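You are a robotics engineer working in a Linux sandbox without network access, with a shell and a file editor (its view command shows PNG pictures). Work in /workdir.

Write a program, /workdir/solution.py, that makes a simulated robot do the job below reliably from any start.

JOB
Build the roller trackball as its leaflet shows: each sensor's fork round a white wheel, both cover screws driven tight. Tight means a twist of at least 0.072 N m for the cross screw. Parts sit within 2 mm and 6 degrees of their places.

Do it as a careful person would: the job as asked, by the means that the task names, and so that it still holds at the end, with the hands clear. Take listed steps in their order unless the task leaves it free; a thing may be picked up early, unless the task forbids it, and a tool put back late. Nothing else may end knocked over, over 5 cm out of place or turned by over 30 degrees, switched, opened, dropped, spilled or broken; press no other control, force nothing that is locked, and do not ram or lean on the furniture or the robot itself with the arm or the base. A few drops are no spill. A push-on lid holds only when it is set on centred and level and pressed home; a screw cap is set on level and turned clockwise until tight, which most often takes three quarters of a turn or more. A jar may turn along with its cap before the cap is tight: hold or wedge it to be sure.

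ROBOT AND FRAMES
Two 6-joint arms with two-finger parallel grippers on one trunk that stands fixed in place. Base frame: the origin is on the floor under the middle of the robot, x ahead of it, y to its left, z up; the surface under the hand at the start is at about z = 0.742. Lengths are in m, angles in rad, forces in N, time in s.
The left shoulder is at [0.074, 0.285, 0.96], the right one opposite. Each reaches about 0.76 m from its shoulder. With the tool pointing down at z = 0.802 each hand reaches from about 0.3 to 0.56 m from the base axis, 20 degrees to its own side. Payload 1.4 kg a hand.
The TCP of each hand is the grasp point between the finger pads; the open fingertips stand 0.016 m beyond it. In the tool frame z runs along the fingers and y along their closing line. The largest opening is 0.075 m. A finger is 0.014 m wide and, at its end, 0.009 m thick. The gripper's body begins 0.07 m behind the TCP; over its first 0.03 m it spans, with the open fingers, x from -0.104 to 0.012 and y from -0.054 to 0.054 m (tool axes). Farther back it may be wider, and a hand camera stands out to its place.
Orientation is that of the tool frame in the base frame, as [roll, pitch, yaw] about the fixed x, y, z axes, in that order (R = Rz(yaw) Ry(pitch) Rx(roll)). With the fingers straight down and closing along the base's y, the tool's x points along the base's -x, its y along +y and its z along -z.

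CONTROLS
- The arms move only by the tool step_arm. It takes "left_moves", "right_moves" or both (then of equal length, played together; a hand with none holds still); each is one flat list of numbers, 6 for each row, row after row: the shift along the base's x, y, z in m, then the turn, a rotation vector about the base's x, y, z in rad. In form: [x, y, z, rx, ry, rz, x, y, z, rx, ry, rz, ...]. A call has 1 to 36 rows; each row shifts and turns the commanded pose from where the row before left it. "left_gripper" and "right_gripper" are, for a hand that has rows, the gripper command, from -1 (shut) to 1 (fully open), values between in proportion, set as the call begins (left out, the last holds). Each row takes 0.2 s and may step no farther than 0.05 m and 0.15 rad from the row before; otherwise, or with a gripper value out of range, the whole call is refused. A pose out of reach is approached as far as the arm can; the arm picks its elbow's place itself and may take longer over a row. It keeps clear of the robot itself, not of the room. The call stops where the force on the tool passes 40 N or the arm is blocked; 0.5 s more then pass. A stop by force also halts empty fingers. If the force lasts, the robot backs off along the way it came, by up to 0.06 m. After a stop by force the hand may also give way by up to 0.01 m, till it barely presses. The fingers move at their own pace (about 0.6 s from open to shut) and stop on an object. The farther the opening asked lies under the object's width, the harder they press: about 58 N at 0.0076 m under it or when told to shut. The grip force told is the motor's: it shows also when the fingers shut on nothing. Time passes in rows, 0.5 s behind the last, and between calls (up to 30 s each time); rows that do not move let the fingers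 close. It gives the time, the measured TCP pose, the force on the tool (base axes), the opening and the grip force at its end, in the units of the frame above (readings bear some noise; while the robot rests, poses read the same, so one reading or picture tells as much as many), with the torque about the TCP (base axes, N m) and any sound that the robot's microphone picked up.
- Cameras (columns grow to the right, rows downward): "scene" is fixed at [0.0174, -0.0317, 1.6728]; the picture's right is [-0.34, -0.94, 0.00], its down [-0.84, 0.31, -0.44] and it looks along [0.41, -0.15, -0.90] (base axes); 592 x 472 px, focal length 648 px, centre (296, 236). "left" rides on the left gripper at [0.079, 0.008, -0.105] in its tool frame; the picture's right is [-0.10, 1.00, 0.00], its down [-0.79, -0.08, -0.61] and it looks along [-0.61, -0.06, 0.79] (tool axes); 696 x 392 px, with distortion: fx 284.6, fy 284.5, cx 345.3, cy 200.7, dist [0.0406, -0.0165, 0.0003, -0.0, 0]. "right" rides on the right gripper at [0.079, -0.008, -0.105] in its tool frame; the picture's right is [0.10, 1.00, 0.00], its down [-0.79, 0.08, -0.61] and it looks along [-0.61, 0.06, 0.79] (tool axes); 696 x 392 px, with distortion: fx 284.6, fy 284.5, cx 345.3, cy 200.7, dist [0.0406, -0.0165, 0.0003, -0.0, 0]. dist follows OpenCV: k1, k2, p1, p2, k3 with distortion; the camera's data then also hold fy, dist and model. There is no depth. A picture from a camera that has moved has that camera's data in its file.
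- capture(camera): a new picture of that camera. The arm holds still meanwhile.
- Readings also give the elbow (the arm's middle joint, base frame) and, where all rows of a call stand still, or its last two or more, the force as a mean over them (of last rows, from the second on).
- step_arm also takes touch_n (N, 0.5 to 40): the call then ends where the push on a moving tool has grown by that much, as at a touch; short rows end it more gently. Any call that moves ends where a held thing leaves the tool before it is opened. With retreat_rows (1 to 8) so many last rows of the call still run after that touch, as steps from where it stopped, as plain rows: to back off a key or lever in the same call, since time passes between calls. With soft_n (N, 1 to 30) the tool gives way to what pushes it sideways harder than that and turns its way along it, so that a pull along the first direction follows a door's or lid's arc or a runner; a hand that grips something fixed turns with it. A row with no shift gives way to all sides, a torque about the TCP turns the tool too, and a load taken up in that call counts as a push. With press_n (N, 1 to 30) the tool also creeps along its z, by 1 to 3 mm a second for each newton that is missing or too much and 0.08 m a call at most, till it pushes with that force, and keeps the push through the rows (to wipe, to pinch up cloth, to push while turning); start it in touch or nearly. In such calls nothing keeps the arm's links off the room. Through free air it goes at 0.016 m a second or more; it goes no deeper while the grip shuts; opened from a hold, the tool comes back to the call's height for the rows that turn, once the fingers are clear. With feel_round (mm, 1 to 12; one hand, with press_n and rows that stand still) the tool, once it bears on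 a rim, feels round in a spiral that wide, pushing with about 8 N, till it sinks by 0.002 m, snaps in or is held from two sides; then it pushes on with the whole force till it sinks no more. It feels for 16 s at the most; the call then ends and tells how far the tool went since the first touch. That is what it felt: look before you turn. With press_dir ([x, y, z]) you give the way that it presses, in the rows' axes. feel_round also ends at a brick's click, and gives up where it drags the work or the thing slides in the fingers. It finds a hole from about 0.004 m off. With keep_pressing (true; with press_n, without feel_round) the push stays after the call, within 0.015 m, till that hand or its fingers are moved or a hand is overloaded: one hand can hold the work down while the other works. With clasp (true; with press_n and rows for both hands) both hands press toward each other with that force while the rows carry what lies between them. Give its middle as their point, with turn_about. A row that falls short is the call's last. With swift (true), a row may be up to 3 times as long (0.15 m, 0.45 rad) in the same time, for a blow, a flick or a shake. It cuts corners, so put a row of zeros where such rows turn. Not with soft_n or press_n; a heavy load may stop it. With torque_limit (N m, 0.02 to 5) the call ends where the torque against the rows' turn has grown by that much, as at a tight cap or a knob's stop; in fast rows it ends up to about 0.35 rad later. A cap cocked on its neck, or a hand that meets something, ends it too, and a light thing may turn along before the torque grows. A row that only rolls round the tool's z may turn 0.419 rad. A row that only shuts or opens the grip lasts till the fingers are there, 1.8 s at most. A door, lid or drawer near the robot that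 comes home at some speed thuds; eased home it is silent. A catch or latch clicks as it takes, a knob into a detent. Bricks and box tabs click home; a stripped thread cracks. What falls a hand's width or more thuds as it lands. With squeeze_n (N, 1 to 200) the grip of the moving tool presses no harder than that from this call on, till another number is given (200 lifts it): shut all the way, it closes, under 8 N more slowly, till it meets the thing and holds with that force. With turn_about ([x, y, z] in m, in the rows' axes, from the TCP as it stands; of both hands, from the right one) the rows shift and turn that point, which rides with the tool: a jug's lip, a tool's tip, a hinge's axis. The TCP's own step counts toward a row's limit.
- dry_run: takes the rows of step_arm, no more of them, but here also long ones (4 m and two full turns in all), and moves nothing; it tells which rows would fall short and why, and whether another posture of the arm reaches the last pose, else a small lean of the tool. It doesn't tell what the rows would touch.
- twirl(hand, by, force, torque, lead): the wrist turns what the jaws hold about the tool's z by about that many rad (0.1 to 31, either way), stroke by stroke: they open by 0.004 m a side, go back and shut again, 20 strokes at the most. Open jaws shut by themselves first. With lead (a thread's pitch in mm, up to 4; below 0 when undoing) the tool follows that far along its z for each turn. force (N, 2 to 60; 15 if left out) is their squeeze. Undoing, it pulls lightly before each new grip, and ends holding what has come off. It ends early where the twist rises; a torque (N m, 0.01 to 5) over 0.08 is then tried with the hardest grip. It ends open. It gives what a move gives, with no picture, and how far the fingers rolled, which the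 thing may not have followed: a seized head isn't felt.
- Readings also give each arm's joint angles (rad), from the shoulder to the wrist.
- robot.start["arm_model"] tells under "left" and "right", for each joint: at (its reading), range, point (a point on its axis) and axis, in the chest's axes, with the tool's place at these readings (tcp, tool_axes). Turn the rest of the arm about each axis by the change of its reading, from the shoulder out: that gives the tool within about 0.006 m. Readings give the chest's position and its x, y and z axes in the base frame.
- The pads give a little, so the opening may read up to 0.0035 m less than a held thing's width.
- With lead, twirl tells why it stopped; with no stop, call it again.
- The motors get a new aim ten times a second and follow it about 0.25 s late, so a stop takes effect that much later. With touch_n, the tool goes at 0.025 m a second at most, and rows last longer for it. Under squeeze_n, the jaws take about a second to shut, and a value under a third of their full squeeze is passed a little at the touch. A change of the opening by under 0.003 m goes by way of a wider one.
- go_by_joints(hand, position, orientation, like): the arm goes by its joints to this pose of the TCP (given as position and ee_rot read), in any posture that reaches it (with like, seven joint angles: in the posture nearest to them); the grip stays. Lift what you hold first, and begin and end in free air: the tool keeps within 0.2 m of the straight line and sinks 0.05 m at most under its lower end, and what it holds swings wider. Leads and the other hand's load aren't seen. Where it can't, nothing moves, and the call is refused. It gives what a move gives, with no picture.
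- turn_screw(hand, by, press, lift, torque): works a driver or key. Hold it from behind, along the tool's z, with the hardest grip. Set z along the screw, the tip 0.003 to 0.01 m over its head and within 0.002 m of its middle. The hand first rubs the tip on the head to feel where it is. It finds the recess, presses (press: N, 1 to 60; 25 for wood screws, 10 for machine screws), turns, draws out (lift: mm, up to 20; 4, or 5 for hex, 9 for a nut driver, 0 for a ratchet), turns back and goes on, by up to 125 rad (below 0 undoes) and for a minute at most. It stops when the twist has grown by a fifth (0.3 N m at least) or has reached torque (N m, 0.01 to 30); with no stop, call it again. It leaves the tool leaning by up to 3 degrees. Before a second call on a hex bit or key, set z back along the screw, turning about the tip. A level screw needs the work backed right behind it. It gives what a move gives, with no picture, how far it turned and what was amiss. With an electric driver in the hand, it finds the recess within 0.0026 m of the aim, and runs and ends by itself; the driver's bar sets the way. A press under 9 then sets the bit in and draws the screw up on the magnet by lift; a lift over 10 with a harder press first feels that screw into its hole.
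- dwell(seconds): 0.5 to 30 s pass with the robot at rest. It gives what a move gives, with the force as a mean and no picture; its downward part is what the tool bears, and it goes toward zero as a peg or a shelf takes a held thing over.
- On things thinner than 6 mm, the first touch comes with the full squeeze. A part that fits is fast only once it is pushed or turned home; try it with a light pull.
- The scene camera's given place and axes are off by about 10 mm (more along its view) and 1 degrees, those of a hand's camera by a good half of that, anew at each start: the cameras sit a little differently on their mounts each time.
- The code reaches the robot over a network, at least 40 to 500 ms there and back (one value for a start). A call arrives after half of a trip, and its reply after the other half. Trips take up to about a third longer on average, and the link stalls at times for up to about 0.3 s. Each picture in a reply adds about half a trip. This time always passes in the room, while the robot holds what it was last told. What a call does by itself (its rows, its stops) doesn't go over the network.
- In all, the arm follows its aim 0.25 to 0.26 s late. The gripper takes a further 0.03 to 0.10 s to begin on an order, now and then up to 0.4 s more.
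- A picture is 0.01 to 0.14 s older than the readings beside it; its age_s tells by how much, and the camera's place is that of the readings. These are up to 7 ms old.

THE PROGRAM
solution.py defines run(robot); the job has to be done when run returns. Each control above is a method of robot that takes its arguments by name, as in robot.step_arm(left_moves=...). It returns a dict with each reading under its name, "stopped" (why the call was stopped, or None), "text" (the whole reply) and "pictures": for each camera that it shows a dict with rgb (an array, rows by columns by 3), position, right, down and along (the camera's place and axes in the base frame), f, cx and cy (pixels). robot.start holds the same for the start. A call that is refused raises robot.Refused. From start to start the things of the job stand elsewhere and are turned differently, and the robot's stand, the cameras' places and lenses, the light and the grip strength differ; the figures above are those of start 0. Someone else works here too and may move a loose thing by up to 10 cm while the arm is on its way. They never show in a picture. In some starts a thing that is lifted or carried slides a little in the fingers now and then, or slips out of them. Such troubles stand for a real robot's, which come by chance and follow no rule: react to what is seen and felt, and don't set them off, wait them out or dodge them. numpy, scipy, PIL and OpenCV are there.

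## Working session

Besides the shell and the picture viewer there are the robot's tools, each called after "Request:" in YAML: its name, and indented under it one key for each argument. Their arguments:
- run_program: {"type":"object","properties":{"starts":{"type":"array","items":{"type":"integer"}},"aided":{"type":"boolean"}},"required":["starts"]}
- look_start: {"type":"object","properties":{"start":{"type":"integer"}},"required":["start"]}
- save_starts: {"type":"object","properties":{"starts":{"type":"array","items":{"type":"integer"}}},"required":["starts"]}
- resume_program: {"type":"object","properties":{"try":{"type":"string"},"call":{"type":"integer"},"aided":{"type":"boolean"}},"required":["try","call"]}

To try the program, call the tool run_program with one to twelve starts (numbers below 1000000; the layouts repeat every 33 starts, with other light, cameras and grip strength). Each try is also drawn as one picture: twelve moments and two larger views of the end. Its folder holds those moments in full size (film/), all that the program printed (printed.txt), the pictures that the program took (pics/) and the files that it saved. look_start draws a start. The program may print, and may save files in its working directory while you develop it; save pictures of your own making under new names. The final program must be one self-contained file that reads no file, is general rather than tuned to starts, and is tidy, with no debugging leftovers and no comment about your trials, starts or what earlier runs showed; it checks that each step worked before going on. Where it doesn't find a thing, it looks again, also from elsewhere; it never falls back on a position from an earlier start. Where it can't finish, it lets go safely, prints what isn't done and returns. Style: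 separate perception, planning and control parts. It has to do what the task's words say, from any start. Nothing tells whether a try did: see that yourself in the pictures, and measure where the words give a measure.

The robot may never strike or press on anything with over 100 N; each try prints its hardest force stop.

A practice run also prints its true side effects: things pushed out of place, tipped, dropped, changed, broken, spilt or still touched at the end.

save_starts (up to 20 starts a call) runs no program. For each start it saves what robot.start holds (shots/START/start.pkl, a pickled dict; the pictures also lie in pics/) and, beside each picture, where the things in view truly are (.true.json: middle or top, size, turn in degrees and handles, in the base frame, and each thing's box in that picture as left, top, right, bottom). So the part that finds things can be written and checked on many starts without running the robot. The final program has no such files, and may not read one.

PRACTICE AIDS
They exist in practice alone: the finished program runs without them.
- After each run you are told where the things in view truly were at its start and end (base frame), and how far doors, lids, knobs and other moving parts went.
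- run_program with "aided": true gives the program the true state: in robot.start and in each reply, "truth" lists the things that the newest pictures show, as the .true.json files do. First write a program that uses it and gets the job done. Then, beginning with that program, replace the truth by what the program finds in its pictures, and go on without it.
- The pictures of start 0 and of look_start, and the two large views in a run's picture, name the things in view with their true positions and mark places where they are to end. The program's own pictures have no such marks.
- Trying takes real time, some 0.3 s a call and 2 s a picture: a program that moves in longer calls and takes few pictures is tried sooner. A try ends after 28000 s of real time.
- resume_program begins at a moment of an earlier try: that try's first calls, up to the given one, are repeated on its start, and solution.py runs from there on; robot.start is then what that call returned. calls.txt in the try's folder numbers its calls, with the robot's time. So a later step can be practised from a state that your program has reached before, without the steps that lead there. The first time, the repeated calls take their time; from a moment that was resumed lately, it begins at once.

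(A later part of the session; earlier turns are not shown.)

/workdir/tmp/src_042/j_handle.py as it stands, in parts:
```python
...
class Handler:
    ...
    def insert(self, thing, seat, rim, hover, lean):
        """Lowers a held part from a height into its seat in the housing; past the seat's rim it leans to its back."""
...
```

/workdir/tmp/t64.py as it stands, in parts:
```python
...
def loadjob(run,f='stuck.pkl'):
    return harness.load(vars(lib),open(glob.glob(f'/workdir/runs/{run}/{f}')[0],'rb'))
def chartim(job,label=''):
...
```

```bash
cd /workdir && cat src/j_handle.py
```

```text
def spiral(attempt, spacing):
    """Where to aim, beside the believed place, after some attempts that have missed."""
    return spacing * np.sqrt(attempt) * np.array([np.cos(2.4 * attempt), np.sin(2.4 * attempt), 0])


def is_seated(shape, frame, seat):
    """Whether a shape at a pose fills, near enough, the space that it does in its seat."""
    return cKDTree(apply(seat, shape.points)).query(apply(frame, shape.corners))[0].max() < 2.8 * MM


class Missing(Trouble):
    """A thing is not where it was believed to be."""

    def __init__(self, thing):
        super().__init__(f"the {thing.name} is not where it was expected")
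        thing.lose()


class Handler:
    """The skills that the steps of the job are made of: looking, taking, fitting and laying down."""

    OUTLOOKS = dict(right=[(0.25, -0.34, 0.97, 0, -14), (0.33, -0.34, 0.97, 0, 0), (0.41, -0.34, 0.97, 0, 17),
                           (0.41, -0.13, 0.97, 0, 17), (0.33, -0.13, 0.96, 0, 0), (0.25, -0.13, 0.97, 0, -14)],
                    left=[(0.25, 0.12, 0.97, 0, -14), (0.33, 0.12, 0.96, 0, 0), (0.41, 0.12, 0.97, 0, 17)])
    PARKS = dict(left=tool_down(0.25, 0.42, 0.98, 20), right=tool_down(0.26, -0.34, 0.98))
    MEETING = flat(0.40, 0.07, 60 * DEG, 0.9) @ turn(y=25 * DEG) @ turn(x=-20 * DEG)
    RUN_UPS = dict(left=0.06, right=0.1)
    OFFERED = np.array([4 * MM, 4 * MM, 4 * MM, 1 * DEG, 1.5 * DEG, 1.5 * DEG])
    IN_JAWS = np.array([0.6 * MM, 0.15 * MM, 0.6 * MM, 0.4 * DEG, 0.6 * DEG, 0.4 * DEG])
    SLIPPED = np.array([3 * MM, 0.3 * MM, 3 * MM, 1 * DEG, 5 * DEG, 1 * DEG])
    COCKED = np.array([0.6 * MM, 0.3 * MM, 0.6 * MM, 10 * DEG, 4 * DEG, 0.4 * DEG])
    IN_SEAT = np.array([1.2 * MM, 1.2 * MM, 1.0 * MM, 1.5 * DEG, 1.5 * DEG, 2 * DEG])

    def __init__(self, robot):
        self.robot, self.world = robot, World(robot.start)
        self.things = self.world.things
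        self.survey = Survey(self.world)
        self.planner = Planner(self.world, self.survey)
        self.arms = {name: Arm(robot, self.world, name) for name in HANDS}
        self.surveys = 0

    def allowed(self, *moves):
        """Whether the robot, which keeps clear of itself, would let some arms follow their paths one after the other."""
        rows = [(arm, row) for arm, path in moves for row in arm.outline(path, 24 // len(moves))]
        plan = {arm.name + "_moves": np.concatenate([row * (mover is arm) for mover, row in rows]).tolist() for arm, _ in moves}
        return "fall short" not in self.robot.dry_run(**plan)["text"]

    def travel(self, arm, goal, opening=None, drop=0.0):
        """Takes a hand to a pose by a clear way, provided that it could drop by some height from there."""
        joints = arm.chain.solve(goal)
        descent = list(arm.chain.solve(np.array([shift(z=-share * drop) @ goal for share in (0.5, 1)]))) if drop else []
        for stations in self.planner.ways(arm.hand, joints):
            path = arm.course(stations)
            if self.allowed((arm, path + descent)):
                return arm.follow(path, opening=None if arm.held() else opening)
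        self.planner.barred.append((arm.hand, joints))
        raise Barred(f"no clear way for the {arm.name} hand")

    def regain(self, arm):
        """After a trouble: notes whether the hand has lost its load, and brings it into free air."""
        thing = arm.held()
        if thing and arm.hand.opening < 0.55 * thing.grip.width:
            thing.lose()
        if arm.adrift or arm.hand.where()[2, 3] < TABLE + 0.07:
            arm.follow(arm.course([self.planner.lifted(arm.hand, arm.hand.joints(), 0.05)]))
        if arm.adrift:
            arm.resync()

    def park(self, arm):
        if np.linalg.norm(gap_between(arm.hand.where(), self.PARKS[arm.name])[:3]) > 0.04:
            self.travel(arm, self.PARKS[arm.name], 0.075)

    def use(self, hand):
        """The arm of a hand, once the other arm is out of its way."""
        self.park(self.arms[self.world.other(hand).name])
        return self.arms[hand.name]

    def look_around(self):
        """Surveys the table with both hand cameras, from other places each time."""
        views, (aside, swivel) = [], [(0, 0), (0.04, 20), (0.02, -20)][self.surveys % 3]
        self.surveys += 1
        for name, outlooks in self.OUTLOOKS.items():
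            arm = self.use(self.world.hands[name])
            for x, y, z, yaw, pitch in outlooks:
                goal = arm.chain.tool_at(arm.hand.true_of(arm.chain.solve(tool_down(x, y + aside, z, yaw + swivel, pitch))))
                with contextlib.suppress(Barred):
                    self.travel(arm, goal, 0.075)
                    views.append(arm.view())
        self.survey.take_in(views)

    def look(self, arm, wanted=None):
        """Takes a picture and learns from the large things that it shows, and last from a wanted thing on the table."""
        view = arm.view()
        self.world.age(view)
        for thing in self.survey.landmarks():
            if thing is not wanted and not thing.lost and view.shows(apply(thing.where(), thing.shape.points)).mean() > 0.45:
                self.world.observe(view, thing, least=0.53)
        if wanted:
            self.world.observe(view, wanted, least=0.4, plenty=200)
        return view

    def vantages(self, place, skipped=0):
        """Brings an empty hand to one good pose after another for a close look at a place, and gives its arm each time."""
        for hand, tool in itertools.islice(self.planner.vantages(place), skipped, 8):
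            if not self.arms[hand.name].held():
                try:
                    self.travel(self.use(hand), tool, 0.075)
                except Barred:
                    continue
                yield self.arms[hand.name]

    def examine(self, thing, place, hints=()):
        """Looks at a place from up to three sides, until it is clear whether a lost part lies there, and how."""
        views = []
        for arm in self.vantages(place, max(self.surveys - 1, 0) % 2):
            views.append(self.look(arm))
            if not self.survey.recognise(views[-2:], thing, place, hints) or len(views) > 2:
                break
            place = place if thing.lost else apply(thing.where(), thing.shape.corners).mean(0)
        if thing.shape is COVER and not thing.lost:
            self.survey.find_holes(thing, views)

    def locate(self, arm, thing, insist=True):
        """Looks at a thing that lies on the table or on another thing; a glinting screw is placed by what bears it."""
        view = self.look(arm, thing.root())
        if thing.root() not in view.seen and insist:
            raise Missing(thing.root())
        if thing.shape is SENSOR and thing.carrier is None and insist:
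            scores = [likeness(view, view.tints, SENSOR, inverse(view.camera()) @ thing.where() @ turn(z=yaw * DEG), 5)[0] for yaw in (0, 90, 180, 270)]
            if scores[0] < max(0.35, max(scores) - 0.12):
                raise Missing(thing)
        if thing.carrier and thing.shape is not SCREW and not self.world.inspect(view, thing, self.IN_SEAT) and insist:
            raise Missing(thing)

    def check_held(self, view, thing, fresh=False):
        """Measures how a thing sits in the jaws, and returns whether it shows; once that is known, only a clear slip counts."""
        pivot, believed = inverse(thing.frame) @ spot(0, 0, 11), inverse(view.camera()) @ thing.where()
        firm, loose = (adjoint(pivot) @ np.diag(spread ** 2) @ adjoint(pivot).T
                       for spread in (self.IN_JAWS, self.COCKED if thing.shape is SCREW else self.SLIPPED))
        if thing.shape is SCREW:
            fit = max((self.world.match(view, thing, loose, believed @ pivot @ turn(x=sideways * DEG, y=forward * DEG) @ inverse(pivot))
                       for sideways in (0, -6, 6, -12, 12, -18, 18) for forward in (0, -10, 10)), key=lambda fit: fit.count)
        else:
            near, far = self.world.match(view, thing, firm), self.world.match(view, thing, loose)
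            fit = far if far.count > 1.35 * near.count and far.share > 0.5 else near
        fit = fit if fit.share > 0.3 else Fit(believed)
        step = step_of(inverse(believed) @ fit.frame)
        if fresh or step @ fit.information @ step > 80:
            # A single camera tells poorly how far away a small thing is.
            depth = np.r_[unit(inverse(fit.frame)[:3, 3]) * 2 * MM, 0, 0, 0]
            thing.correct(step)
            self.world.enrol(thing, np.linalg.inv(np.linalg.inv(loose) + fit.information / 4) + np.outer(depth, depth))
        return fit.share > 0

    def take(self, hand, thing, grip, lift=Planner.HOVER):
        """Picks a thing up, and checks that it is in the hand."""
        if thing.carrier is hand:
            return
        arm, carrier = self.use(hand), thing.carrier
        if carrier is None:
            self.world.loosen(thing, [1 * MM, 1 * MM, 0, 0, 0, 0.5 * DEG])
        self.travel(arm, shift(z=Planner.HOVER) @ thing.where() @ grip.frame, grip.opening, Planner.HOVER + 3 * MM)
        self.locate(arm, thing)
        arm.slide(shift(z=14 * MM) @ thing.where() @ grip.frame, thing.where() @ grip.frame)
        self.locate(arm, thing, insist=False)
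        arm.trim(thing.where() @ grip.frame, np.array([0, 0, 11 * MM]), 20 * MM, 0.35 * MM if thing.shape is SCREW else 0.6 * MM)
        if not arm.grasp(grip):
            arm.rise(Planner.HOVER)
            grip.cost += 2
            raise Missing(thing)
        if carrier:
            self.world.loosen(thing.root(), [1 * MM, 1 * MM, 0, 0, 0, 0.5 * DEG])
        start = hand.where()
        thing.hold(hand, grip, thing.where())
        self.world.enrol(thing, self.IN_JAWS)
        arm.slide(shift(z=8 * MM) @ start, shift(z=lift) @ start)
        if thing.shape is not SCREW and not self.check_held(arm.view(), thing, fresh=True):
            arm.slide(shift(z=6 * MM) @ start, start, pace=3 * MM)
            self.release(arm, thing, carrier)
            grip.cost += 4
            raise Trouble(f"the {thing.name} did not sit in the hand as expected")

    def release(self, arm, thing, carrier):
        """Opens the jaws and lifts the hand off a thing."""
        arm.set_jaws(thing.grip.opening)
        if carrier is None:
            thing.frame, thing.carrier = levelled(thing.where(), LYING_DRIVER if thing.shape is DRIVER else np.eye(4)), None
            self.world.set_down(thing, 2 * MM)
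        else:
            thing.hand_over(carrier)
        arm.slide(shift(z=14 * MM) @ arm.hand.where(), shift(z=Planner.HOVER) @ arm.hand.where())

    def lay_down(self, thing, place, lift=Planner.HOVER):
        """Sets a held thing down on the table, and looks where it has come to lie."""
        arm = self.use(thing.carrier)
        self.travel(arm, shift(z=lift) @ place @ inverse(thing.frame), drop=lift + 3 * MM)
        self.check_held(self.look(arm), thing)
        goal = place @ inverse(thing.frame)
        arm.slide(shift(z=4 * MM) @ goal)
        arm.slide(shift(z=-1 * MM) @ goal, pace=1.5 * MM, push=1.0)
        self.release(arm, thing, None)
        self.locate(arm, thing)

    def watchers(self, arm, tip, drop):
        """An arm that holds a thing over the housing, and the other arm if that can be brought to watch from the side."""
        helper = self.arms[self.world.other(arm.hand).name]
        descent = arm.line([shift(z=-drop - 0.01) @ arm.hand.where()], 0.02)
        for tool in itertools.islice(self.planner.side_views(arm.held(), tip, drop), 8):
            for stations in self.planner.ways(helper.hand, helper.chain.solve(tool))[:2]:
                path = helper.course(stations)
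                if self.allowed((helper, path), (arm, descent)):
                    helper.follow(path, opening=0.075)
                    return [arm, helper]
        return [arm]

    def watch_housing(self, arms):
        """Pictures of the housing from some arms; one of them has to show it."""
        housing = self.things["housing"]
        views = [self.look(arm, housing) for arm in arms]
        if not any(housing in view.seen for view in views):
            raise Missing(housing)
        return views

    def align(self, arms, fresh):
        """Measures where the thing that the first of some arms holds is over the housing."""
        thing, (own, *others) = arms[0].held(), self.watch_housing(arms)
        if fresh or thing.shape is not SCREW:
            self.check_held(own, thing, fresh)
        for view in others:
            self.world.cross_check(view, thing)

    def check_seats(self, arms, parts):
        """Looks whether some parts sit in their seats; one that does not seem to is taken as lost."""
        views = self.watch_housing(arms)
        for part in parts:
            looks = [(self.world.match(view, part, self.IN_SEAT / 2), self.world.match(view, part, self.IN_SEAT * 3), view) for view in views]
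            near, far, view = max(looks, key=lambda look: look[1].count)
            seen, seated = apply(far.frame, part.shape.corners), apply(inverse(view.camera()) @ part.where(), part.shape.corners)
            aside = np.linalg.norm(np.cross(seen - seated, unit(seated)), axis=1).max()
            if far.count > 1.35 * near.count and far.share > 0.5 and aside > 2.5 * MM:
                part.frame = inverse(part.carrier.where()) @ view.camera() @ far.frame
                raise Missing(part)
            if max(look[0].share for look in looks) < 0.33 and part.shape is not SCREW:
                raise Missing(part)

    def pass_over(self, thing, grip):
        """Hands a thing from one hand to the other in the air."""
        giver = self.use(thing.carrier)
        taker = self.arms[self.world.other(giver.hand).name]
        self.travel(giver, self.MEETING @ inverse(thing.frame))
        self.check_held(giver.view(), thing)
        offered = Thing(thing.name, thing.shape, thing.where())
        self.world.enrol(offered, self.OFFERED)

        def approach(distance):
            return offered.where() @ grip.frame @ shift(z=-distance)

        self.travel(taker, approach(self.RUN_UPS[taker.name]), grip.opening)
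        for distance in (0.45 * self.RUN_UPS[taker.name], 0, None):
            view = taker.view()
            self.world.age(view)
            if not self.world.observe(view, offered, least=0.35):
                taker.slide(approach(self.RUN_UPS[taker.name]))
                raise Trouble(f"the {taker.name} hand does not see the {thing.name} where it is offered")
            if distance is not None:
                taker.slide(approach(distance + 8 * MM), approach(distance))
        taker.trim(approach(0), np.zeros(3), 60 * MM, 1 * MM)
        if not taker.grasp(grip):
            taker.slide(approach(self.RUN_UPS[taker.name]))
            raise Trouble(f"the jaws did not close on the {thing.name} as expected")
        giver.set_jaws(thing.grip.opening)
        thing.hold(taker.hand, grip, offered.where())
        giver.slide(giver.hand.where() @ shift(z=-self.RUN_UPS[giver.name]))
        self.park(giver)
        self.check_held(taker.view(), thing, fresh=True)


class Fitting:
    """Lowers a held part into its seat in the housing."""

    # For each kind of part: the heights over its seat at which it meets the rim and from which it comes.
    ENTRIES = {ENCODER: (3.2, 30), IDLER: (3.2, 30), SENSOR: (10.4, 35), BALL: (1.5, 45), COVER: (3.2, 55), SCREW: (10.8, 40)}

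    def __init__(self, handler, part, seat):
        self.handler, self.part, self.seat, self.housing = handler, part, seat, handler.things["housing"]
        self.arm = handler.use(part.carrier)
        self.rim, self.hover = np.array(self.ENTRIES[part.shape]) * MM

    def goal(self, height, aside=(0, 0, 0)):
        """The tool's pose with the part at a height over its seat, and aside of it in the seat's axes."""
        return shift(z=height) @ self.housing.where() @ self.seat @ pose(aside) @ inverse(self.part.frame)

    def tip(self):
        return apply(self.part.frame, [0, 0, self.part.shape.corners[:, 2].min()])

    def height(self):
        return (inverse(self.housing.where() @ self.seat) @ self.part.where())[2, 3]

    def run(self):
        handler, arm, part = self.handler, self.arm, self.part
        handler.travel(arm, self.goal(self.hover), drop=self.hover + 8 * MM)
        arms = handler.watchers(arm, self.tip(), self.hover)
        for attempt in range(7):
            if self.enter(arms, spiral(attempt, 0.55 * MM)) and self.push_home():
                handler.release(arm, part, self.housing)
                part.frame = part.seat = self.seat
                return handler.check_seats(arms, [part])
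            arm.rise(self.hover - self.height())
        raise Trouble(f"the {part.name} does not go into its seat")

    def enter(self, arms, aside):
        """Brings the part down past the rim of its seat; returns whether it went in."""
        arm, rim, depth = self.arm, self.rim, min(self.rim + 0.5 * MM, 4.5 * MM)
        size = np.ptp(self.part.shape.corners, axis=0)[:2].max() / 2
        aside = aside + [0, -0.4 * MM * (self.part.shape is SENSOR), 0]
        self.handler.align(arms, fresh=True)
        arm.slide(self.goal(rim + 8 * MM), arm.poised(self.goal(rim, aside), 3.5 * MM))
        self.handler.align(arms, fresh=False)
        arm.trim(self.goal(rim, aside), self.tip(), size, 0.35 * MM, landing=True)
        arm.land(self.goal(rim, aside), self.tip(), depth, push=1.0 if depth > rim else 0.0)
        self.handler.world.loosen(self.housing, [0.7 * MM, 0.7 * MM, 0, 0, 0, 0.5 * DEG])
        return self.height() < max(rim - 0.45 * depth, 2.3 * MM)

    def push_home(self):
        """Presses the part down; a sensor leans on the back of its socket, to get past the low wall at the front."""
        arm = self.arm
        for lean in (2.5 * MM, 3.5 * MM, 4.5 * MM) if self.part.shape is SENSOR else (0,):
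            if lean:
                arm.slide(self.goal(6.5 * MM + lean / 3, (0, lean, 0)), pace=2 * MM)
            back = lean / 2 * (self.housing.where() @ self.seat)[:3, 1]
            arm.slide(pose(back - (self.height() + 1 * MM) * UP) @ arm.hand.where(), pace=2 * MM, push=4.0)
            if self.height() < max(0.25 * self.rim, 2 * MM):
                return True
        return False


class Screwing:
    """Drives one screw with the held screwdriver, half a turn at a stroke, until the wrist's roll lags behind its command."""

    RECESS, PITCH, PRESS = 2.8 * MM, 0.8 * MM, 7.0
    FREE_LAG, TIGHT_LAG = 0.024, 0.016
    SEATED = 48.1 * MM

    def __init__(self, handler, screw):
        self.handler, self.screw, self.driver = handler, screw, handler.things["screwdriver"]
        self.arm = handler.use(self.driver.carrier)
        self.misses, self.engaged, self.lags, self.stalls = 0, True, [], 0

    def tip(self):
        return apply(self.driver.frame, DRIVER_TIP)

    def offset(self):
        """Where the tip is, from the bottom of the screw's recess."""
        return apply(self.driver.where(), DRIVER_TIP) - self.screw.where()[:3, 3] + self.RECESS * UP

    def goal(self, height):
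        """The tool's pose at the start of a stroke, with the tip at a height over the screw's head."""
        place = self.screw.where()[:3, 3] + spiral(self.misses, 0.9 * MM) + height * UP
        return self.handler.planner.driving(self.arm.hand, self.tip(), place)

    def run(self):
        for _ in range(6):
            self.aim()
            tight = self.drive()
            self.arm.rise(0.02)
            if tight:
                return
        raise Trouble(f"the {self.screw.name} does not come tight")

    def aim(self):
        """Brings the tip over the screw's head, with both hand cameras."""
        arm, handler, self.misses = self.arm, self.handler, 0
        handler.travel(arm, self.goal(0.02), drop=0.035)
        arms = handler.watchers(arm, self.tip(), 0.02)
        handler.align(arms, fresh=True)
        arm.slide(arm.poised(self.goal(0), 4 * MM))
        handler.align(arms, fresh=False)
        handler.use(arm.hand)

    def drive(self):
        """Makes strokes for as long as the aim holds; returns whether the screw came tight."""
        for _ in range(24):
            self.arm.trim(self.goal(-0.5 * MM), self.tip(), 0.02, 0.6 * MM, landing=True)
            if self.stroke():
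                return True
            self.go_back()
            held = self.driver.frame
            self.handler.check_held(self.arm.view(), self.driver)
            if self.misses > 4 or np.linalg.norm(self.tip() - apply(held, DRIVER_TIP)) > 1 * MM:
                break
        return False

    def stroke(self):
        """Sets the bit in and turns it; returns whether the screw came tight."""
        arm, screw = self.arm, self.screw
        arm.send(arm.lead(arm.dip(self.goal(-self.RECESS - 0.5 * MM), self.tip()))[0])
        commands = arm.half_turn(self.tip(), self.PRESS, self.PITCH)
        arm.send(commands[:3])
        start, done, lag = self.offset(), 3, 0.0
        usual, early = max(np.median(self.lags[:24] or 0), self.FREE_LAG), screw.frame[2, 3] > self.SEATED + 2 * MM

        def on_head():
            offset = self.offset()
            return offset[2] > -2.2 * MM and np.linalg.norm(start[:2]) < 3.5 * MM and np.linalg.norm((offset - start)[:2]) < 8 * MM

        while done < len(commands) and lag < usual + self.TIGHT_LAG and on_head():
            rows = commands[done:done + (1 if lag > usual + self.TIGHT_LAG / 3 else 4 if early else 2)]
            arm.send([*rows, rows[-1]])
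            done, lag = done + len(rows), rows[-1][5] - arm.hand.read[5]
            if len(rows) > 1 and early:
                self.lags.append(lag)
        depth, self.engaged = self.offset()[2], on_head() and self.offset()[2] < 1.2 * MM
        if on_head():
            sunk = (depth - self.RECESS * (not self.engaged) - self.PITCH / 2) / 2
            screw.frame = shift(z=max(sunk, self.SEATED - 1.5 * MM - screw.frame[2, 3])) @ screw.frame
        self.misses += not self.engaged
        self.stalls = self.stalls + 1 if self.engaged and lag >= usual + self.TIGHT_LAG else 0
        arm.follow([arm.hand.joints()])
        return self.stalls > 2 * early

    def go_back(self):
        """Draws the bit out and turns it back."""
        arm = self.arm
        if self.engaged:
            arm.follow(arm.dip(self.goal(4 * MM), self.tip()))
        else:
            arm.rise(self.RECESS + 6 * MM - self.offset()[2])
        angle = arm.chain.solve(self.goal(0))[5] - arm.hand.joints()[5]
        path = list(arm.orbit(self.tip(), np.linspace(0, angle, int(abs(angle) / 0.14) + 2)))
        if not self.engaged:
            path += arm.line([arm.poised(self.goal(0), 4 * MM)], 6 * MM, arm.chain.tool_at(path[-1]))
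        arm.follow(path)
```

```bash
cd /workdir && cat dev/mock.py dev/harness.py dev/trailer.py dev/build.sh dev/layout.py dev/ed.py; cat tmp/t76.py
```

```text
"""Runs the job offline on perfect perception and no contact: catches code errors and planning dead ends.
usage: mock.py [first_step:last_step] 5 7 036_start3 ...   (a number = layout from the truth, a run = its surveyed beliefs)"""
import sys;sys.path.insert(0,'/workdir/dev')
import lib,harness,layout as LY,time,traceback
from lib import *
g=vars(lib)
class Robot:
    class Refused(Exception): pass
    def __init__(s,start): s.start=start;s.calls=0;s.rows=0;s.stand=1
    def bind(s,job): s.job=job;s.cmd={n:a.command for n,a in job.arms.items()};s.read={n:a.hand.read for n,a in job.arms.items()};s.w={n:a.hand.opening for n,a in job.arms.items()}
    def reply(s):
        r=dict(stopped=None);s.calls+=1
        for n,a in s.job.arms.items():
            T=a.chain.tool_at(s.read[n]);r[n+'_position']=T[:3,3];r[n+'_ee_rot']=Rotation.from_matrix(T[:3,:3]).as_euler('xyz');r[n+'_width']=s.w[n]
        return r
    def step_arm(s,**k):
        for n,a in s.job.arms.items():
            for row in np.reshape(k.get(n+'_moves',[]),(-1,6)):
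                assert np.linalg.norm(row[:3])<=.05 and np.linalg.norm(row[3:])<=.15;s.rows+=1
                s.cmd[n]=moved_by(s.cmd[n],row);q=a.chain.solve(s.cmd[n]);c,b=np.array([Arm.CENTRES,Arm.BANDS])+a.loaded(q[None])[0];q=q-c-a.bearing(q[None])[0]
                s.read[n]=np.clip(s.read[n],q-b,q+b)
                P=apply(s.cmd[n],hand_skin(n,round(s.w[n]/MM)));s.stand=min(getattr(s,'stand',1),np.maximum(P[:,0]-.17,P[:,2]-.862).min())
            if n+'_gripper' in k: s.w[n]=.0375*(k[n+'_gripper']+1)
        return s.reply()
    def dry_run(s,**k): s.calls+=1;return dict(text='every row is in reach')
    def go_by_joints(s,**k): return s.reply()
def grasp(s,grip): s.robot.w[s.name]=grip.width-MM;s.set_jaws(None);return True
Arm.grasp=grasp
Arm.view=lambda s:View(s.hand,s.hand.first_picture)
Arm.pressing=lambda s,force,joints,point=None:np.zeros_like(joints)
World.match=lambda s,view,thing,spread,start=None:Fit(inverse(view.camera())@thing.where(),np.diag(1/np.square([3e-4]*3+[5e-3]*3)),.8,300)
_st=Screwing.stroke
Screwing.stroke=lambda s:(_st(s),setattr(s,'n',getattr(s,'n',0)+1),s.n>1)[2]
def make(a):
    if '_' in a:
        R=Robot(None);job=harness.load(g,open(glob.glob(f'/workdir/runs/{a}/ck_1_*.pkl')[0],'rb'),R)
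    else:
        R=Robot(shot(int(a)));job=Job(R);W,S,P=LY.layout(int(a));job.things.clear();job.things.update(W.things);job.survey.heights,job.survey.bare,job.survey.wall=S.heights,S.bare,S.wall
        for t in W.things.values():
            if t.carrier is None: job.world.set_down(t)
    R.bind(job);return job,R
if __name__=='__main__':
    A=sys.argv[1:];lo,hi=map(int,A.pop(0).split(':')) if ':' in A[0] else (1,99)
    for a in A:
        job,R=make(a);t0=time.time();notes=[];g['print']=lambda *x:notes.append(' '.join(x)[:90])
        ot,ow=job.take,job.watchers;seq=[]
        job.take=lambda h,t,*x:(seq.append(h.name[0]+':'+t.name[:3]) if t.carrier is not h else 0,ot(h,t,*x))[1]
        job.watchers=lambda *x:(lambda r:(seq.append('SOLO') if len(r)<2 else 0,r)[1])(ow(*x))
        try:
            for i,(n,step) in enumerate(job.steps()):
                if lo<=i<=hi and not job.attempt(n,step): notes.append('GAVE UP');break
        except Exception: notes.append(traceback.format_exc()[-700:])
        H=job.things['housing'].where()
        print(a,f'({H[0,3]:.2f},{H[1,3]:.2f},{yaw_of(H)/DEG:.0f}) calls {R.calls} rows {R.rows} stand {R.stand/MM:.0f} cpu {time.time()-t0:.0f}',' '.join(seq),*dict.fromkeys(notes),sep=' | ',flush=True)
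"""Dev wrapper: logs replies and fits, checkpoints each step, resumes from a checkpoint."""
import sys,pickle,time,traceback,io,numpy as np,os,cv2
def dump(g,obj,f):
    shapes={id(v):k for k,v in g.items() if isinstance(v,g['Shape'])}
    class P(pickle.Pickler):
        def persistent_id(s,o):
            if isinstance(o,g['Shape']) and id(o) in shapes: return 'g:'+shapes[id(o)]
            if isinstance(o,type) and g.get(o.__name__) is o and o.__module__==g['Shape'].__module__: return 'g:'+o.__name__
            if isinstance(o,Tap): return 'robot'
            if isinstance(o,(g['View'],g['Picture'])): return 'none'
    P(f,protocol=4).dump(obj)
def load(g,f,robot=None):
    class U(pickle.Unpickler):
        def persistent_load(s,k): return robot if k=='robot' else None if k=='none' else g[k[2:]]
    job=U(f).load()
    if hasattr(job,'survey'):
        st=pickle.load(open('/workdir/shots/0/start.pkl','rb'))
        for n,h in job.world.hands.items(): h.first_picture=g['Picture'](st['pictures'][n])
    if hasattr(job,'survey') and not hasattr(job,'surveys'):   # a checkpoint from before run 038
        job.surveys=1;S=job.survey;C=g['CHART']
        S.wall=C.places((0,np.median(S.bare[slice(*C.cells([(0.3,0),(0.5,0)])[0])].argmax(1))))[1]
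        if 'driver' in job.things: job.things['screwdriver']=job.things.pop('driver');job.things['screwdriver'].name='screwdriver'
        for t in job.things.values():
            t.lost=getattr(t,'lost',False)
            if t.carrier is job.things.get('housing'): t.seat=t.frame
    if hasattr(job,'survey'): job.robot=robot;job.planner.barred=getattr(job.planner,'barred',[])
    return job
class Tap:
    def __init__(s,robot,calls=0): s.robot=robot;s.start=robot.start;s.Refused=robot.Refused;s.calls=calls;s.log=[];s.pics=0;s.t=0;s.t0=time.time();s.limit=3200
    def __getattr__(s,n):
        def f(**k):
            if time.time()-s.t0>s.limit: raise RuntimeError('dev time limit')
            r=getattr(s.robot,n)(**k);s.calls+=1;s.t=r.get('time',s.t)
            kept=r
            if n=='capture':
                s.pics+=1;os.makedirs('cap',exist_ok=True);kept=dict(r,pictures={})
                for cam,p in r['pictures'].items():
                    f=os.path.abspath(f'cap/{s.calls}.png');cv2.imwrite(f,p['rgb'][...,::-1]);kept['pictures'][cam]=dict(p,rgb=f'cap/{s.calls}.png')
            s.log.append((s.calls,n,k,kept))
            if n=='dry_run':
                if 'fall short' in r['text']: say(f"  #{s.calls} DRY "+r['text'][:r['text'].find('row')]+r['text'][r['text'].find('('):][:70])
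            elif any('out of reach' in x for x in r): say(f"#{s.calls} SHORT",[r[x] for x in r if 'out of reach' in x])
            elif n not in('capture','step_arm') or r.get('stopped'): say(f"#{s.calls} {n}: {r.get('stopped')} "+str({a:b for a,b in r.items() if not a.startswith(('left_','right_','chest')) and a not in('text','pictures','stopped','truth')})[:500])
            return r
        return f
OUT=[]
def say(*a): OUT.append(' '.join(map(str,a)));open('trace.txt','a').write(OUT[-1]+'\n')
def watch(g,tap,fits):
    np.set_printoptions(precision=1,suppress=True,linewidth=200);MM=1e-3;DEG=np.pi/180
    def six(v): return '['+' '.join(f'{x:.1f}' for x in v/np.array([MM]*3+[DEG]*3))+']'
    g['six']=six;g['say']=say
    shown=[]
    def pr(*a):
        say(f'!! #{tap.calls}',*a);shown.append(1);len(shown)<7 and print(f'#{tap.calls}',' '.join(map(str,a))[:130])
        if sys.exc_info()[0]: say('   in '+' > '.join(f.name for f in traceback.extract_tb(sys.exc_info()[2])[1:] if f.name not in('f','<lambda>')))
    g['print']=pr
    W=g['World'];A=g['Arm'];H=g['Handler']
    def wrap(C,n,after,before=None):
        o=getattr(C,n);o=getattr(o,'orig',o)
        def f(*a,**k):
            b=before(*a,**k) if before else None
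            try: r=o(*a,**k)
            except Exception:
                if n in('check_held','check_seats'): after(None,b,*a,**k)
                raise
            after(r,b,*a,**k);return r
        f.orig=o;setattr(C,n,f)
    last={};recent=[]
    def m(r,b,s,view,thing,spread,start=None,reach=3):
        recent.append(r);back=g['inverse'](view.camera());last.update(fit=r,guess=back@thing.where(),bodies=s.bodies(view,thing),up=back[:3,2],spread=spread)
    wrap(W,'match',m)
    def note(kind):
        def f(r,b,s,view,thing,*a,**k):
            F=last['fit'];c=getattr(view,'call',0)
            say(f"  #{c} {kind} {thing.name} {'ok' if r else 'FAIL'} {F.share:.2f} n{F.count:.0f} {six(g['step_of'](g['inverse'](last['guess'])@F.frame))}")
            keep(view,thing,F.frame)
        return f
    def keep(view,thing,frame):
            fits.append(dict(call=getattr(view,'call',0),name=thing.name,shape=thing.shape,frame=frame,guess=last['guess'],spread=last['spread'],up=last['up'],bodies=[(x if x.materials[0]!='finger' else ('jaws',float(np.abs(x.pieces[0][0][:,1]).min()*2+.1)),y) for x,y in last['bodies']],gain=view.hand.gain,hand=view.hand.name))
    def side(r,b,s,view,thing):
        d=g['step_of'](g['inverse'](b[1])@g['inverse'](s.things['housing'].where())@thing.where())
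        say(f"  #{view.call} SIDE {thing.name} {'ok' if r else 'FAIL'} in tool {six(g['step_of'](b[2]@thing.frame@g['inverse'](b[0])@g['inverse'](b[2])))} vs housing {six(d)}")
    wrap(W,'cross_check',side,lambda s,view,thing:(thing.frame,g['inverse'](s.things['housing'].where())@thing.where(),g['spot'](0,0,-11)))
    def seats(r,b,s,arms,parts):
        n=2*len(arms)*len(parts);say('  seats '+' '.join(p.name for p in parts)+': '+' | '.join(f'{x.share:.2f} n{x.count:.0f}' for x in recent[-n:]))
    wrap(H,'check_seats',seats)
    wrap(W,'observe',note('obs'));wrap(W,'inspect',note('ins'))
    def held(r,b,s,view,thing,*a,**k):
        d=g['step_of'](b[1]@thing.frame@g['inverse'](b[0])@g['inverse'](b[1]));say(f"  #{view.call} held {thing.name} "+' | '.join(f'{x.share:.2f} n{x.count:.0f}' for x in (recent[-2:] if thing.shape is not g['SCREW'] else [max(recent[-21:],key=lambda f:f.count)]))+(f' -> {six(d)}' if np.abs(d).max()>1e-9 else ''));keep(view,thing,g['inverse'](view.camera())@thing.where())
    wrap(H,'check_held',held,lambda s,view,thing,*a,**k:(thing.frame,g['spot'](0,0,-11)))
    wrap(A,'view',lambda r,b,s:setattr(r,'call',tap.calls))
    def fo(r,b,s,path,push=0.,opening=None):
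        e=g['gap_between'](s.chain.tool_at(path[-1]),s.hand.where());say(f"  #{tap.calls} {s.name[0]} move{len(path)}{' push' if push else ''} err {six(e)} at {s.hand.where()[:3,3]/MM}")
    wrap(A,'follow',fo)
    wrap(A,'set_jaws',lambda r,b,s,o,**k:say(f"  #{tap.calls} jaws {o} -> {s.hand.opening/MM:.1f} {tap.log[-1][3].get(s.name+'_finger_force')}N"))
    def rel(s,arm,thing,carrier): 
        if carrier is not None: say(f"  release {thing.name} at {six(g['step_of'](g['inverse'](carrier.where())@thing.where()))}")
    wrap(H,'release',lambda *a,**k:0,rel)
    wrap(H,'take',lambda *a,**k:0,lambda s,hand,thing,grip,*a,**k:say(f"  take {thing.name} {hand.name} tool z {(thing.where()@grip.frame)[:3,2].round(2).tolist()} x {(thing.where()@grip.frame)[:3,0].round(2).tolist()}"))
    S=g['Screwing']
    def st(r,b,s):
        L=[x for x in tap.log if x[0]>b[0]];T=[t for t in L[-1][3].get('truth',[]) if 'screw' in t['name'] and 'driver' not in t['name']]
        say(f"  #{tap.calls} STROKE {r} aimed {b[1]/MM} "+' '.join(sent[b[2]:])+f" head {s.screw.frame[:3,3]/MM} open {s.arm.hand.opening/MM:.1f} "+str([(t['centre'][2],t['yaw']) for t in T]))
        cur.clear()
    sent=[];cur=[]
    wrap(S,'stroke',st,lambda s:(cur.append(s),(tap.calls,s.offset(),len(sent)))[1])
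    wrap(A,'send',lambda r,b,s,c,**k:sent.append(f"{(c[-1][5]-s.hand.read[5])*1e3:.0f}"+str(cur[0].offset()/MM).replace('  ',' ')) if cur else 0)
    wrap(g['Survey'],'identify',lambda r,b,s,views,thing,place,*a:say(f'  #{views[-1].call} identify {place/MM} {thing.name} x{len(views)} '+' | '.join(f'{m:.2f} {"L" if l else "-"} e{f.share:.2f} '+six(g['step_of'](views[-1].camera()@f.frame)) for m,l,f in r[:2])))
def run(g,robot,resume=None,stop=99,extra=None,skip=()):
    t0=time.time();fits=[];first=0;i=-1;name=''
    if resume:
        calls=int(os.path.basename(resume).split('_')[2][:-4]);first=int(os.path.basename(resume).split('_')[1])
        tap=Tap(robot,calls);job=load(g,open(resume,'rb'),tap);job.survey.views=[]
    else: tap=Tap(robot);job=g['Job'](tap)
    watch(g,tap,fits)
    try:
        for i,(name,step) in enumerate(job.steps()):
            if i<first or i in skip: continue
            with open(f'ck_{i}_{tap.calls}.pkl','wb') as f: dump(g,job,f)
            if i>=stop: break
            say(f'== {i} {name} (call {tap.calls}, t {tap.t:.0f}, real {time.time()-t0:.0f})')
            if not job.attempt(name,step):
                with open('stuck.pkl','wb') as f: dump(g,job,f)
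                job.give_up();raise RuntimeError('gave up')
        else:
            with open(f'ck_{max(i+1,first)}_{tap.calls}.pkl','wb') as f: dump(g,job,f)
        if extra: exec(open(extra).read(),dict(g,job=job,tap=tap))
        print(f'reached the end: {tap.calls} calls, {tap.pics} pictures, t {tap.t:.0f}, real {time.time()-t0:.0f}')
    except Exception as e:
        say(traceback.format_exc());print('FAILED in',i,name,repr(e)[:200],'call',tap.calls)
    finally:
        with open('end.pkl','wb') as f: dump(g,job,f)
        with open('fits.pkl','wb') as f: dump(g,fits,f)
        pickle.dump(([{k:v for k,v in tap.start.items()}],tap.log),open('log.pkl','wb'))


# ---- development only ----
import sys as _sys
_sys.path.insert(0, "/workdir/dev")
import harness as _harness
def run(robot):
    _harness.run(globals(), robot, **_DEV)
#!/bin/bash
# usage: dev/build.sh 'dict(resume=...,stop=...)'   (no argument: dev build from the start)
cd /workdir; cat src/[a-y]_*.py dev/trailer.py > solution.py; echo "_DEV = ${1:-dict()}" >> solution.py; python -m py_compile solution.py && python -m pyflakes solution.py 2>/dev/null | grep -v "import" | head
from lib import *
def layout(s):
    """world + planner from the truth of a start"""
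    st=shot(s);W=World(st);T=truths(s);S=Survey(W);N={t['name']:t for t in T}
    def put(n,sh,F): t=W.things[n]=Thing(n,sh,F);W.set_down(t);return t
    def fl(t): return flat(*t['centre'][:2],t['yaw']*DEG)
    put('housing',HOUSING,fl(N['trackball housing']));put('cover',COVER,fl(N['trackball cover']))
    if 'blue screwdriver' in N: put('screwdriver',DRIVER,fl(N['blue screwdriver'])@LYING_DRIVER)
    e=N.get('brass idler roller')
    R=levelled(flat(*e['centre'][:2],(e['yaw']+90)*DEG)@inverse(ROLLER_RESTS[2]))
    if np.sin(yaw_of(R))>0: R=levelled(flat(*e['centre'][:2],(e['yaw']-90)*DEG)@inverse(ROLLER_RESTS[2]))
    rest=put('rest',REST,R)
    for n,sh,f in zip(('encoder 1','encoder 2','idler','screw 1','screw 2'),(ENCODER,ENCODER,IDLER,SCREW,SCREW),ROLLER_RESTS+SCREW_RESTS): W.things[n]=Thing(n,sh,f,rest)
    put('ball',BALL,shift(*N['red ball']['centre']))
    for i,t in enumerate([t for t in T if 'sensor' in t['name']][:2]): put(f'sensor {i+1}',SENSOR,fl(t))
    P=CHART.places(np.indices(CHART.size).transpose(1,2,0));L=apply(inverse(R),np.dstack([P,P[...,:1]*0+TABLE]))
    S.heights=np.clip(2.75*(L[...,1]-.052-.06),0,.27)*(P[...,1]>R[1,3]-.3)
    S.heights=np.maximum(S.heights,.06*((P[...,1]>.23)&(P[...,0]>.42)))
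    for t in T:
        if 'tray' in t['name']: S.heights=np.maximum(S.heights,.04*(np.linalg.norm(P-t['centre'][:2],axis=2)<.035))
    S.bare=(S.heights==0)&(P[...,0]>W.things['housing'].frame[0,3]-.09)&(P[...,1]<.12)&(P[...,1]>-.5)
    S.wall=-.5
    return W,S,Planner(W,S)
def sub(f,a,b,n=1):
    f='/workdir/src/'+f if '/' not in f else f
    s=open(f).read();assert s.count(a)==n,(f,a,s.count(a));open(f,'w').write(s.replace(a,b))
def between(f,a,b,new):
    f='/workdir/src/'+f if '/' not in f else f
    s=open(f).read();i=s.index(a);j=s.index(b,i) if b else len(s);open(f,'w').write(s[:i]+new+s[j:])
def app(f,new): open('/workdir/src/'+f if '/' not in f else f,'a').write(new)
import sys,time;sys.path.insert(0,'/workdir/dev')
from views import *
for run in ('043_start115',):
    job=loadjob(run,'stuck.pkl');P=job.planner
    print([(t.name,t.where()[:3,3],yaw_of(t.where())/DEG,t.lost) for t in job.of_kind(SENSOR)])
    s=[t for t in job.of_kind(SENSOR) if t.carrier is None][0]
    for place in ((0.188,-0.134),(0.18,-0.134),(0.195,-0.134)):
      print(place)
      for hn,hand in job.world.hands.items():
        best=[]
        for yaw in range(0,360,15):
          row=[]
          for pitch in (-40,-30,-20,-10,0,10,20,30,40):
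            for tilt in (-24,-12,0,12,24):
                tool=flat(*place,0)@pinch((0,0,24),3.75,yaw,pitch,tilt);g=Grip(None,0.016,0.023)
                c=P.ease(hand,tool[None])[0]
                if c<12: c+=P.room_cost(hand,tool,g,s)
                if c<12: row.append((round(c,1),pitch,tilt))
          if row: best.append((yaw,min(row),min([r for r in row if r[2]==0],default=None)))
        print(hn,best)
```

```bash
cd /workdir && cat tmp/t64.py | head -30; cat dev/views.py | head -40; ls runs | tr '\n' ' ' | fold -w 200 | tail -8
```

```text
import sys;sys.path.insert(0,'/workdir/dev')
import lib,harness
from lib import *
def loadjob(run,f='stuck.pkl'):
    return harness.load(vars(lib),open(glob.glob(f'/workdir/runs/{run}/{f}')[0],'rb'))
def chartim(job,label=''):
    S,W=job.survey,job.world
    im=np.where(S.bare[...,None],210,110)*np.ones(3);im[S.heights>0]=np.c_[60+0*S.heights[S.heights>0],200-np.clip(S.heights[S.heights>0]*2500,0,200),230+0*S.heights[S.heights>0]];im=cv2.resize(im.astype(np.uint8),None,fx=2,fy=2,interpolation=0)
    for t in W.present():
        if t.carrier is None:
            o=np.int32(CHART.cells(apply(t.where(),t.shape.corners)))[::-1].T.copy()*2
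            cv2.polylines(im,[cv2.convexHull(o)],True,(0,120,0) if t.name!='housing' else (255,0,0),1)
    b=CHART.cells((0.06,-0.3));cv2.circle(im,(int(b[1])*2,int(b[0])*2),int(0.385/0.0015),(0,0,255),1)
    im=im[::-1,::-1][70:,240:-40].copy();cv2.putText(im,label,(5,20),0,0.7,(0,0,0),2);return im
if __name__=='__main__':
    ims=[chartim(loadjob(f'043_start{s}'),str(s)) for s in (108,110,115)];cv2.imwrite('tmp/v.png',np.hstack(ims))
    job=loadjob('043_start108');P=job.planner;d=job.things['screwdriver'];h=job.world.hands['left'];G=grips_of(DRIVER);T=d.where()@np.array([g.frame for g in G])
    print(d.where()[:3,3],d.where()[:3,0],'ease',P.ease(h,T).round(1),'room',np.round([P.room_cost(h,t,g,d) for t,g in zip(T,G)],1),'meet',P.ease(h,Handler.MEETING@np.array([g.frame for g in G]),0).round(1))
    for t,g in zip(T,G):
        c=apply(t,np.vstack([finger_skin(round(g.width/MM)),hand_skin('left',round(g.opening/MM))]));r=P.clearance(c[:,None],d);print(r.min()*1e3,c[r.argmin()]*1e3,job.survey.heights[CHART.cells(c[r.argmin()])])
"""Rebuild a View of a past run: v=view_at(run,call) with a job loaded from the nearest checkpoint"""
import sys;sys.path.insert(0,'/workdir/dev')
from lib import *
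import harness,re
_L={}
def logof(run):
    if run not in _L:
        _L.clear();_L[run]=pickle.load(open(f'/workdir/runs/{run}/log.pkl','rb'))[1]
    return _L[run]
def loadjob(run,name): return harness.load(globals(),open(f'/workdir/runs/{run}/{name}','rb'))
def cks(run): return sorted((int(os.path.basename(f).split('_')[2][:-4]),os.path.basename(f)) for f in glob.glob(f'/workdir/runs/{run}/ck_*.pkl'))
def view_at(run,call,job):
    L=logof(run)
    last=[r for c,n,k,r in L if c<=call and 'right_position' in r][-1]
    for h in job.world.hands.values(): h.note(last)
    r=[r for c,n,k,r in L if c==call][0];(name,d),=r['pictures'].items()
    hand=job.world.hands[name];d=dict(d,rgb=cv2.imread(f'/workdir/runs/{run}/'+d['rgb'])[...,::-1])
    v=View(hand,Picture(d,hand.gain));v.call=call;v.truth=r.get('truth',[]);return v
PAL=np.array([(0,0,0),(200,200,200),(60,60,60),(255,255,255),(255,80,0),(0,200,0),(0,0,255),(0,200,255)],np.uint8)
def crop(im,px,r=60): 
    px=np.clip(np.rint(px).astype(int),0,[695,391]);return cv2.copyMakeBorder(im,r,r,r,r,0)[px[1]:px[1]+2*r,px[0]:px[0]+2*r]
def rgb8(v): return (255*np.clip(v.picture.rgb[...,::-1],0,1)**.7).astype(np.uint8)
def sheet(ims,cols=6,out='/workdir/tmp/v.png'):
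    ims=list(ims)
    while len(ims)%cols: ims.append(ims[0]*0)
    cv2.imwrite(out,np.vstack([np.hstack(ims[i:i+cols]) for i in range(0,len(ims),cols)]))
def idents(run):
    return [(int(l.split()[0][1:]),np.array([float(x) for x in re.search(r'\[(.*)\]',l).group(1).split()])*MM,float(l.split()[-2])) for l in open(f'/workdir/runs/{run}/trace.txt') if ' identify ' in l]
004_start0 005_start0 005_start1 006_start0 006_start1 007_start0 007_start17 007_start2 007_start8 008_start0 008_start1 008_start11 008_start3 008_start4 008_start5 008_start6 008_start7 009_start11
 010_start3 011_start3 012_start0 012_start11 012_start12 012_start15 012_start16 012_start2 012_start20 012_start21 012_start24 012_start30 013_start0 013_start11 013_start16 014_start20 014_start9 0
15_start0 015_start4 016_start4 017_start4 018_start4 019_start4 020_start4 021_start4 022_start4 023_start0 024_start4 025_start4 026_start4 027_start4 028_start4 029_start4 030_start4 031_start4 032
_start4 033_start4 034_start4 035_start4 036_start0 036_start1 036_start10 036_start2 036_start3 036_start5 036_start8 036_start9 037_start11 037_start16 037_start19 037_start21 037_start24 037_start6
 038_start1 038_start3 038_start5 039_start16 040_start0 040_start10 040_start12 040_start2 040_start3 040_start5 040_start7 040_start8 041_start0 042_start0 043_start100 043_start105 043_start108 043
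_start110 043_start115 043_start116 043_start118 043_start120 043_start121 043_start123 043_start124 043_start128 044_start4 
```

```bash
cd /workdir && cat > tmp/t80.py <<'E'
import sys;sys.path.insert(0,'/workdir/dev');sys.path.insert(0,'/workdir/tmp')
from t64 import *
ims=[chartim(loadjob(r,'ck_1_*.pkl'),r) for r in sys.argv[1:]]
while len(ims)%3: ims.append(ims[0]*0)
cv2.imwrite('tmp/v.png',np.vstack([np.hstack(ims[i:i+3]) for i in range(0,len(ims),3)]))
E
python tmp/t80.py 043_start108 043_start110 043_start115 043_start118 043_start123 037_start24
```

```text
(no output)
```

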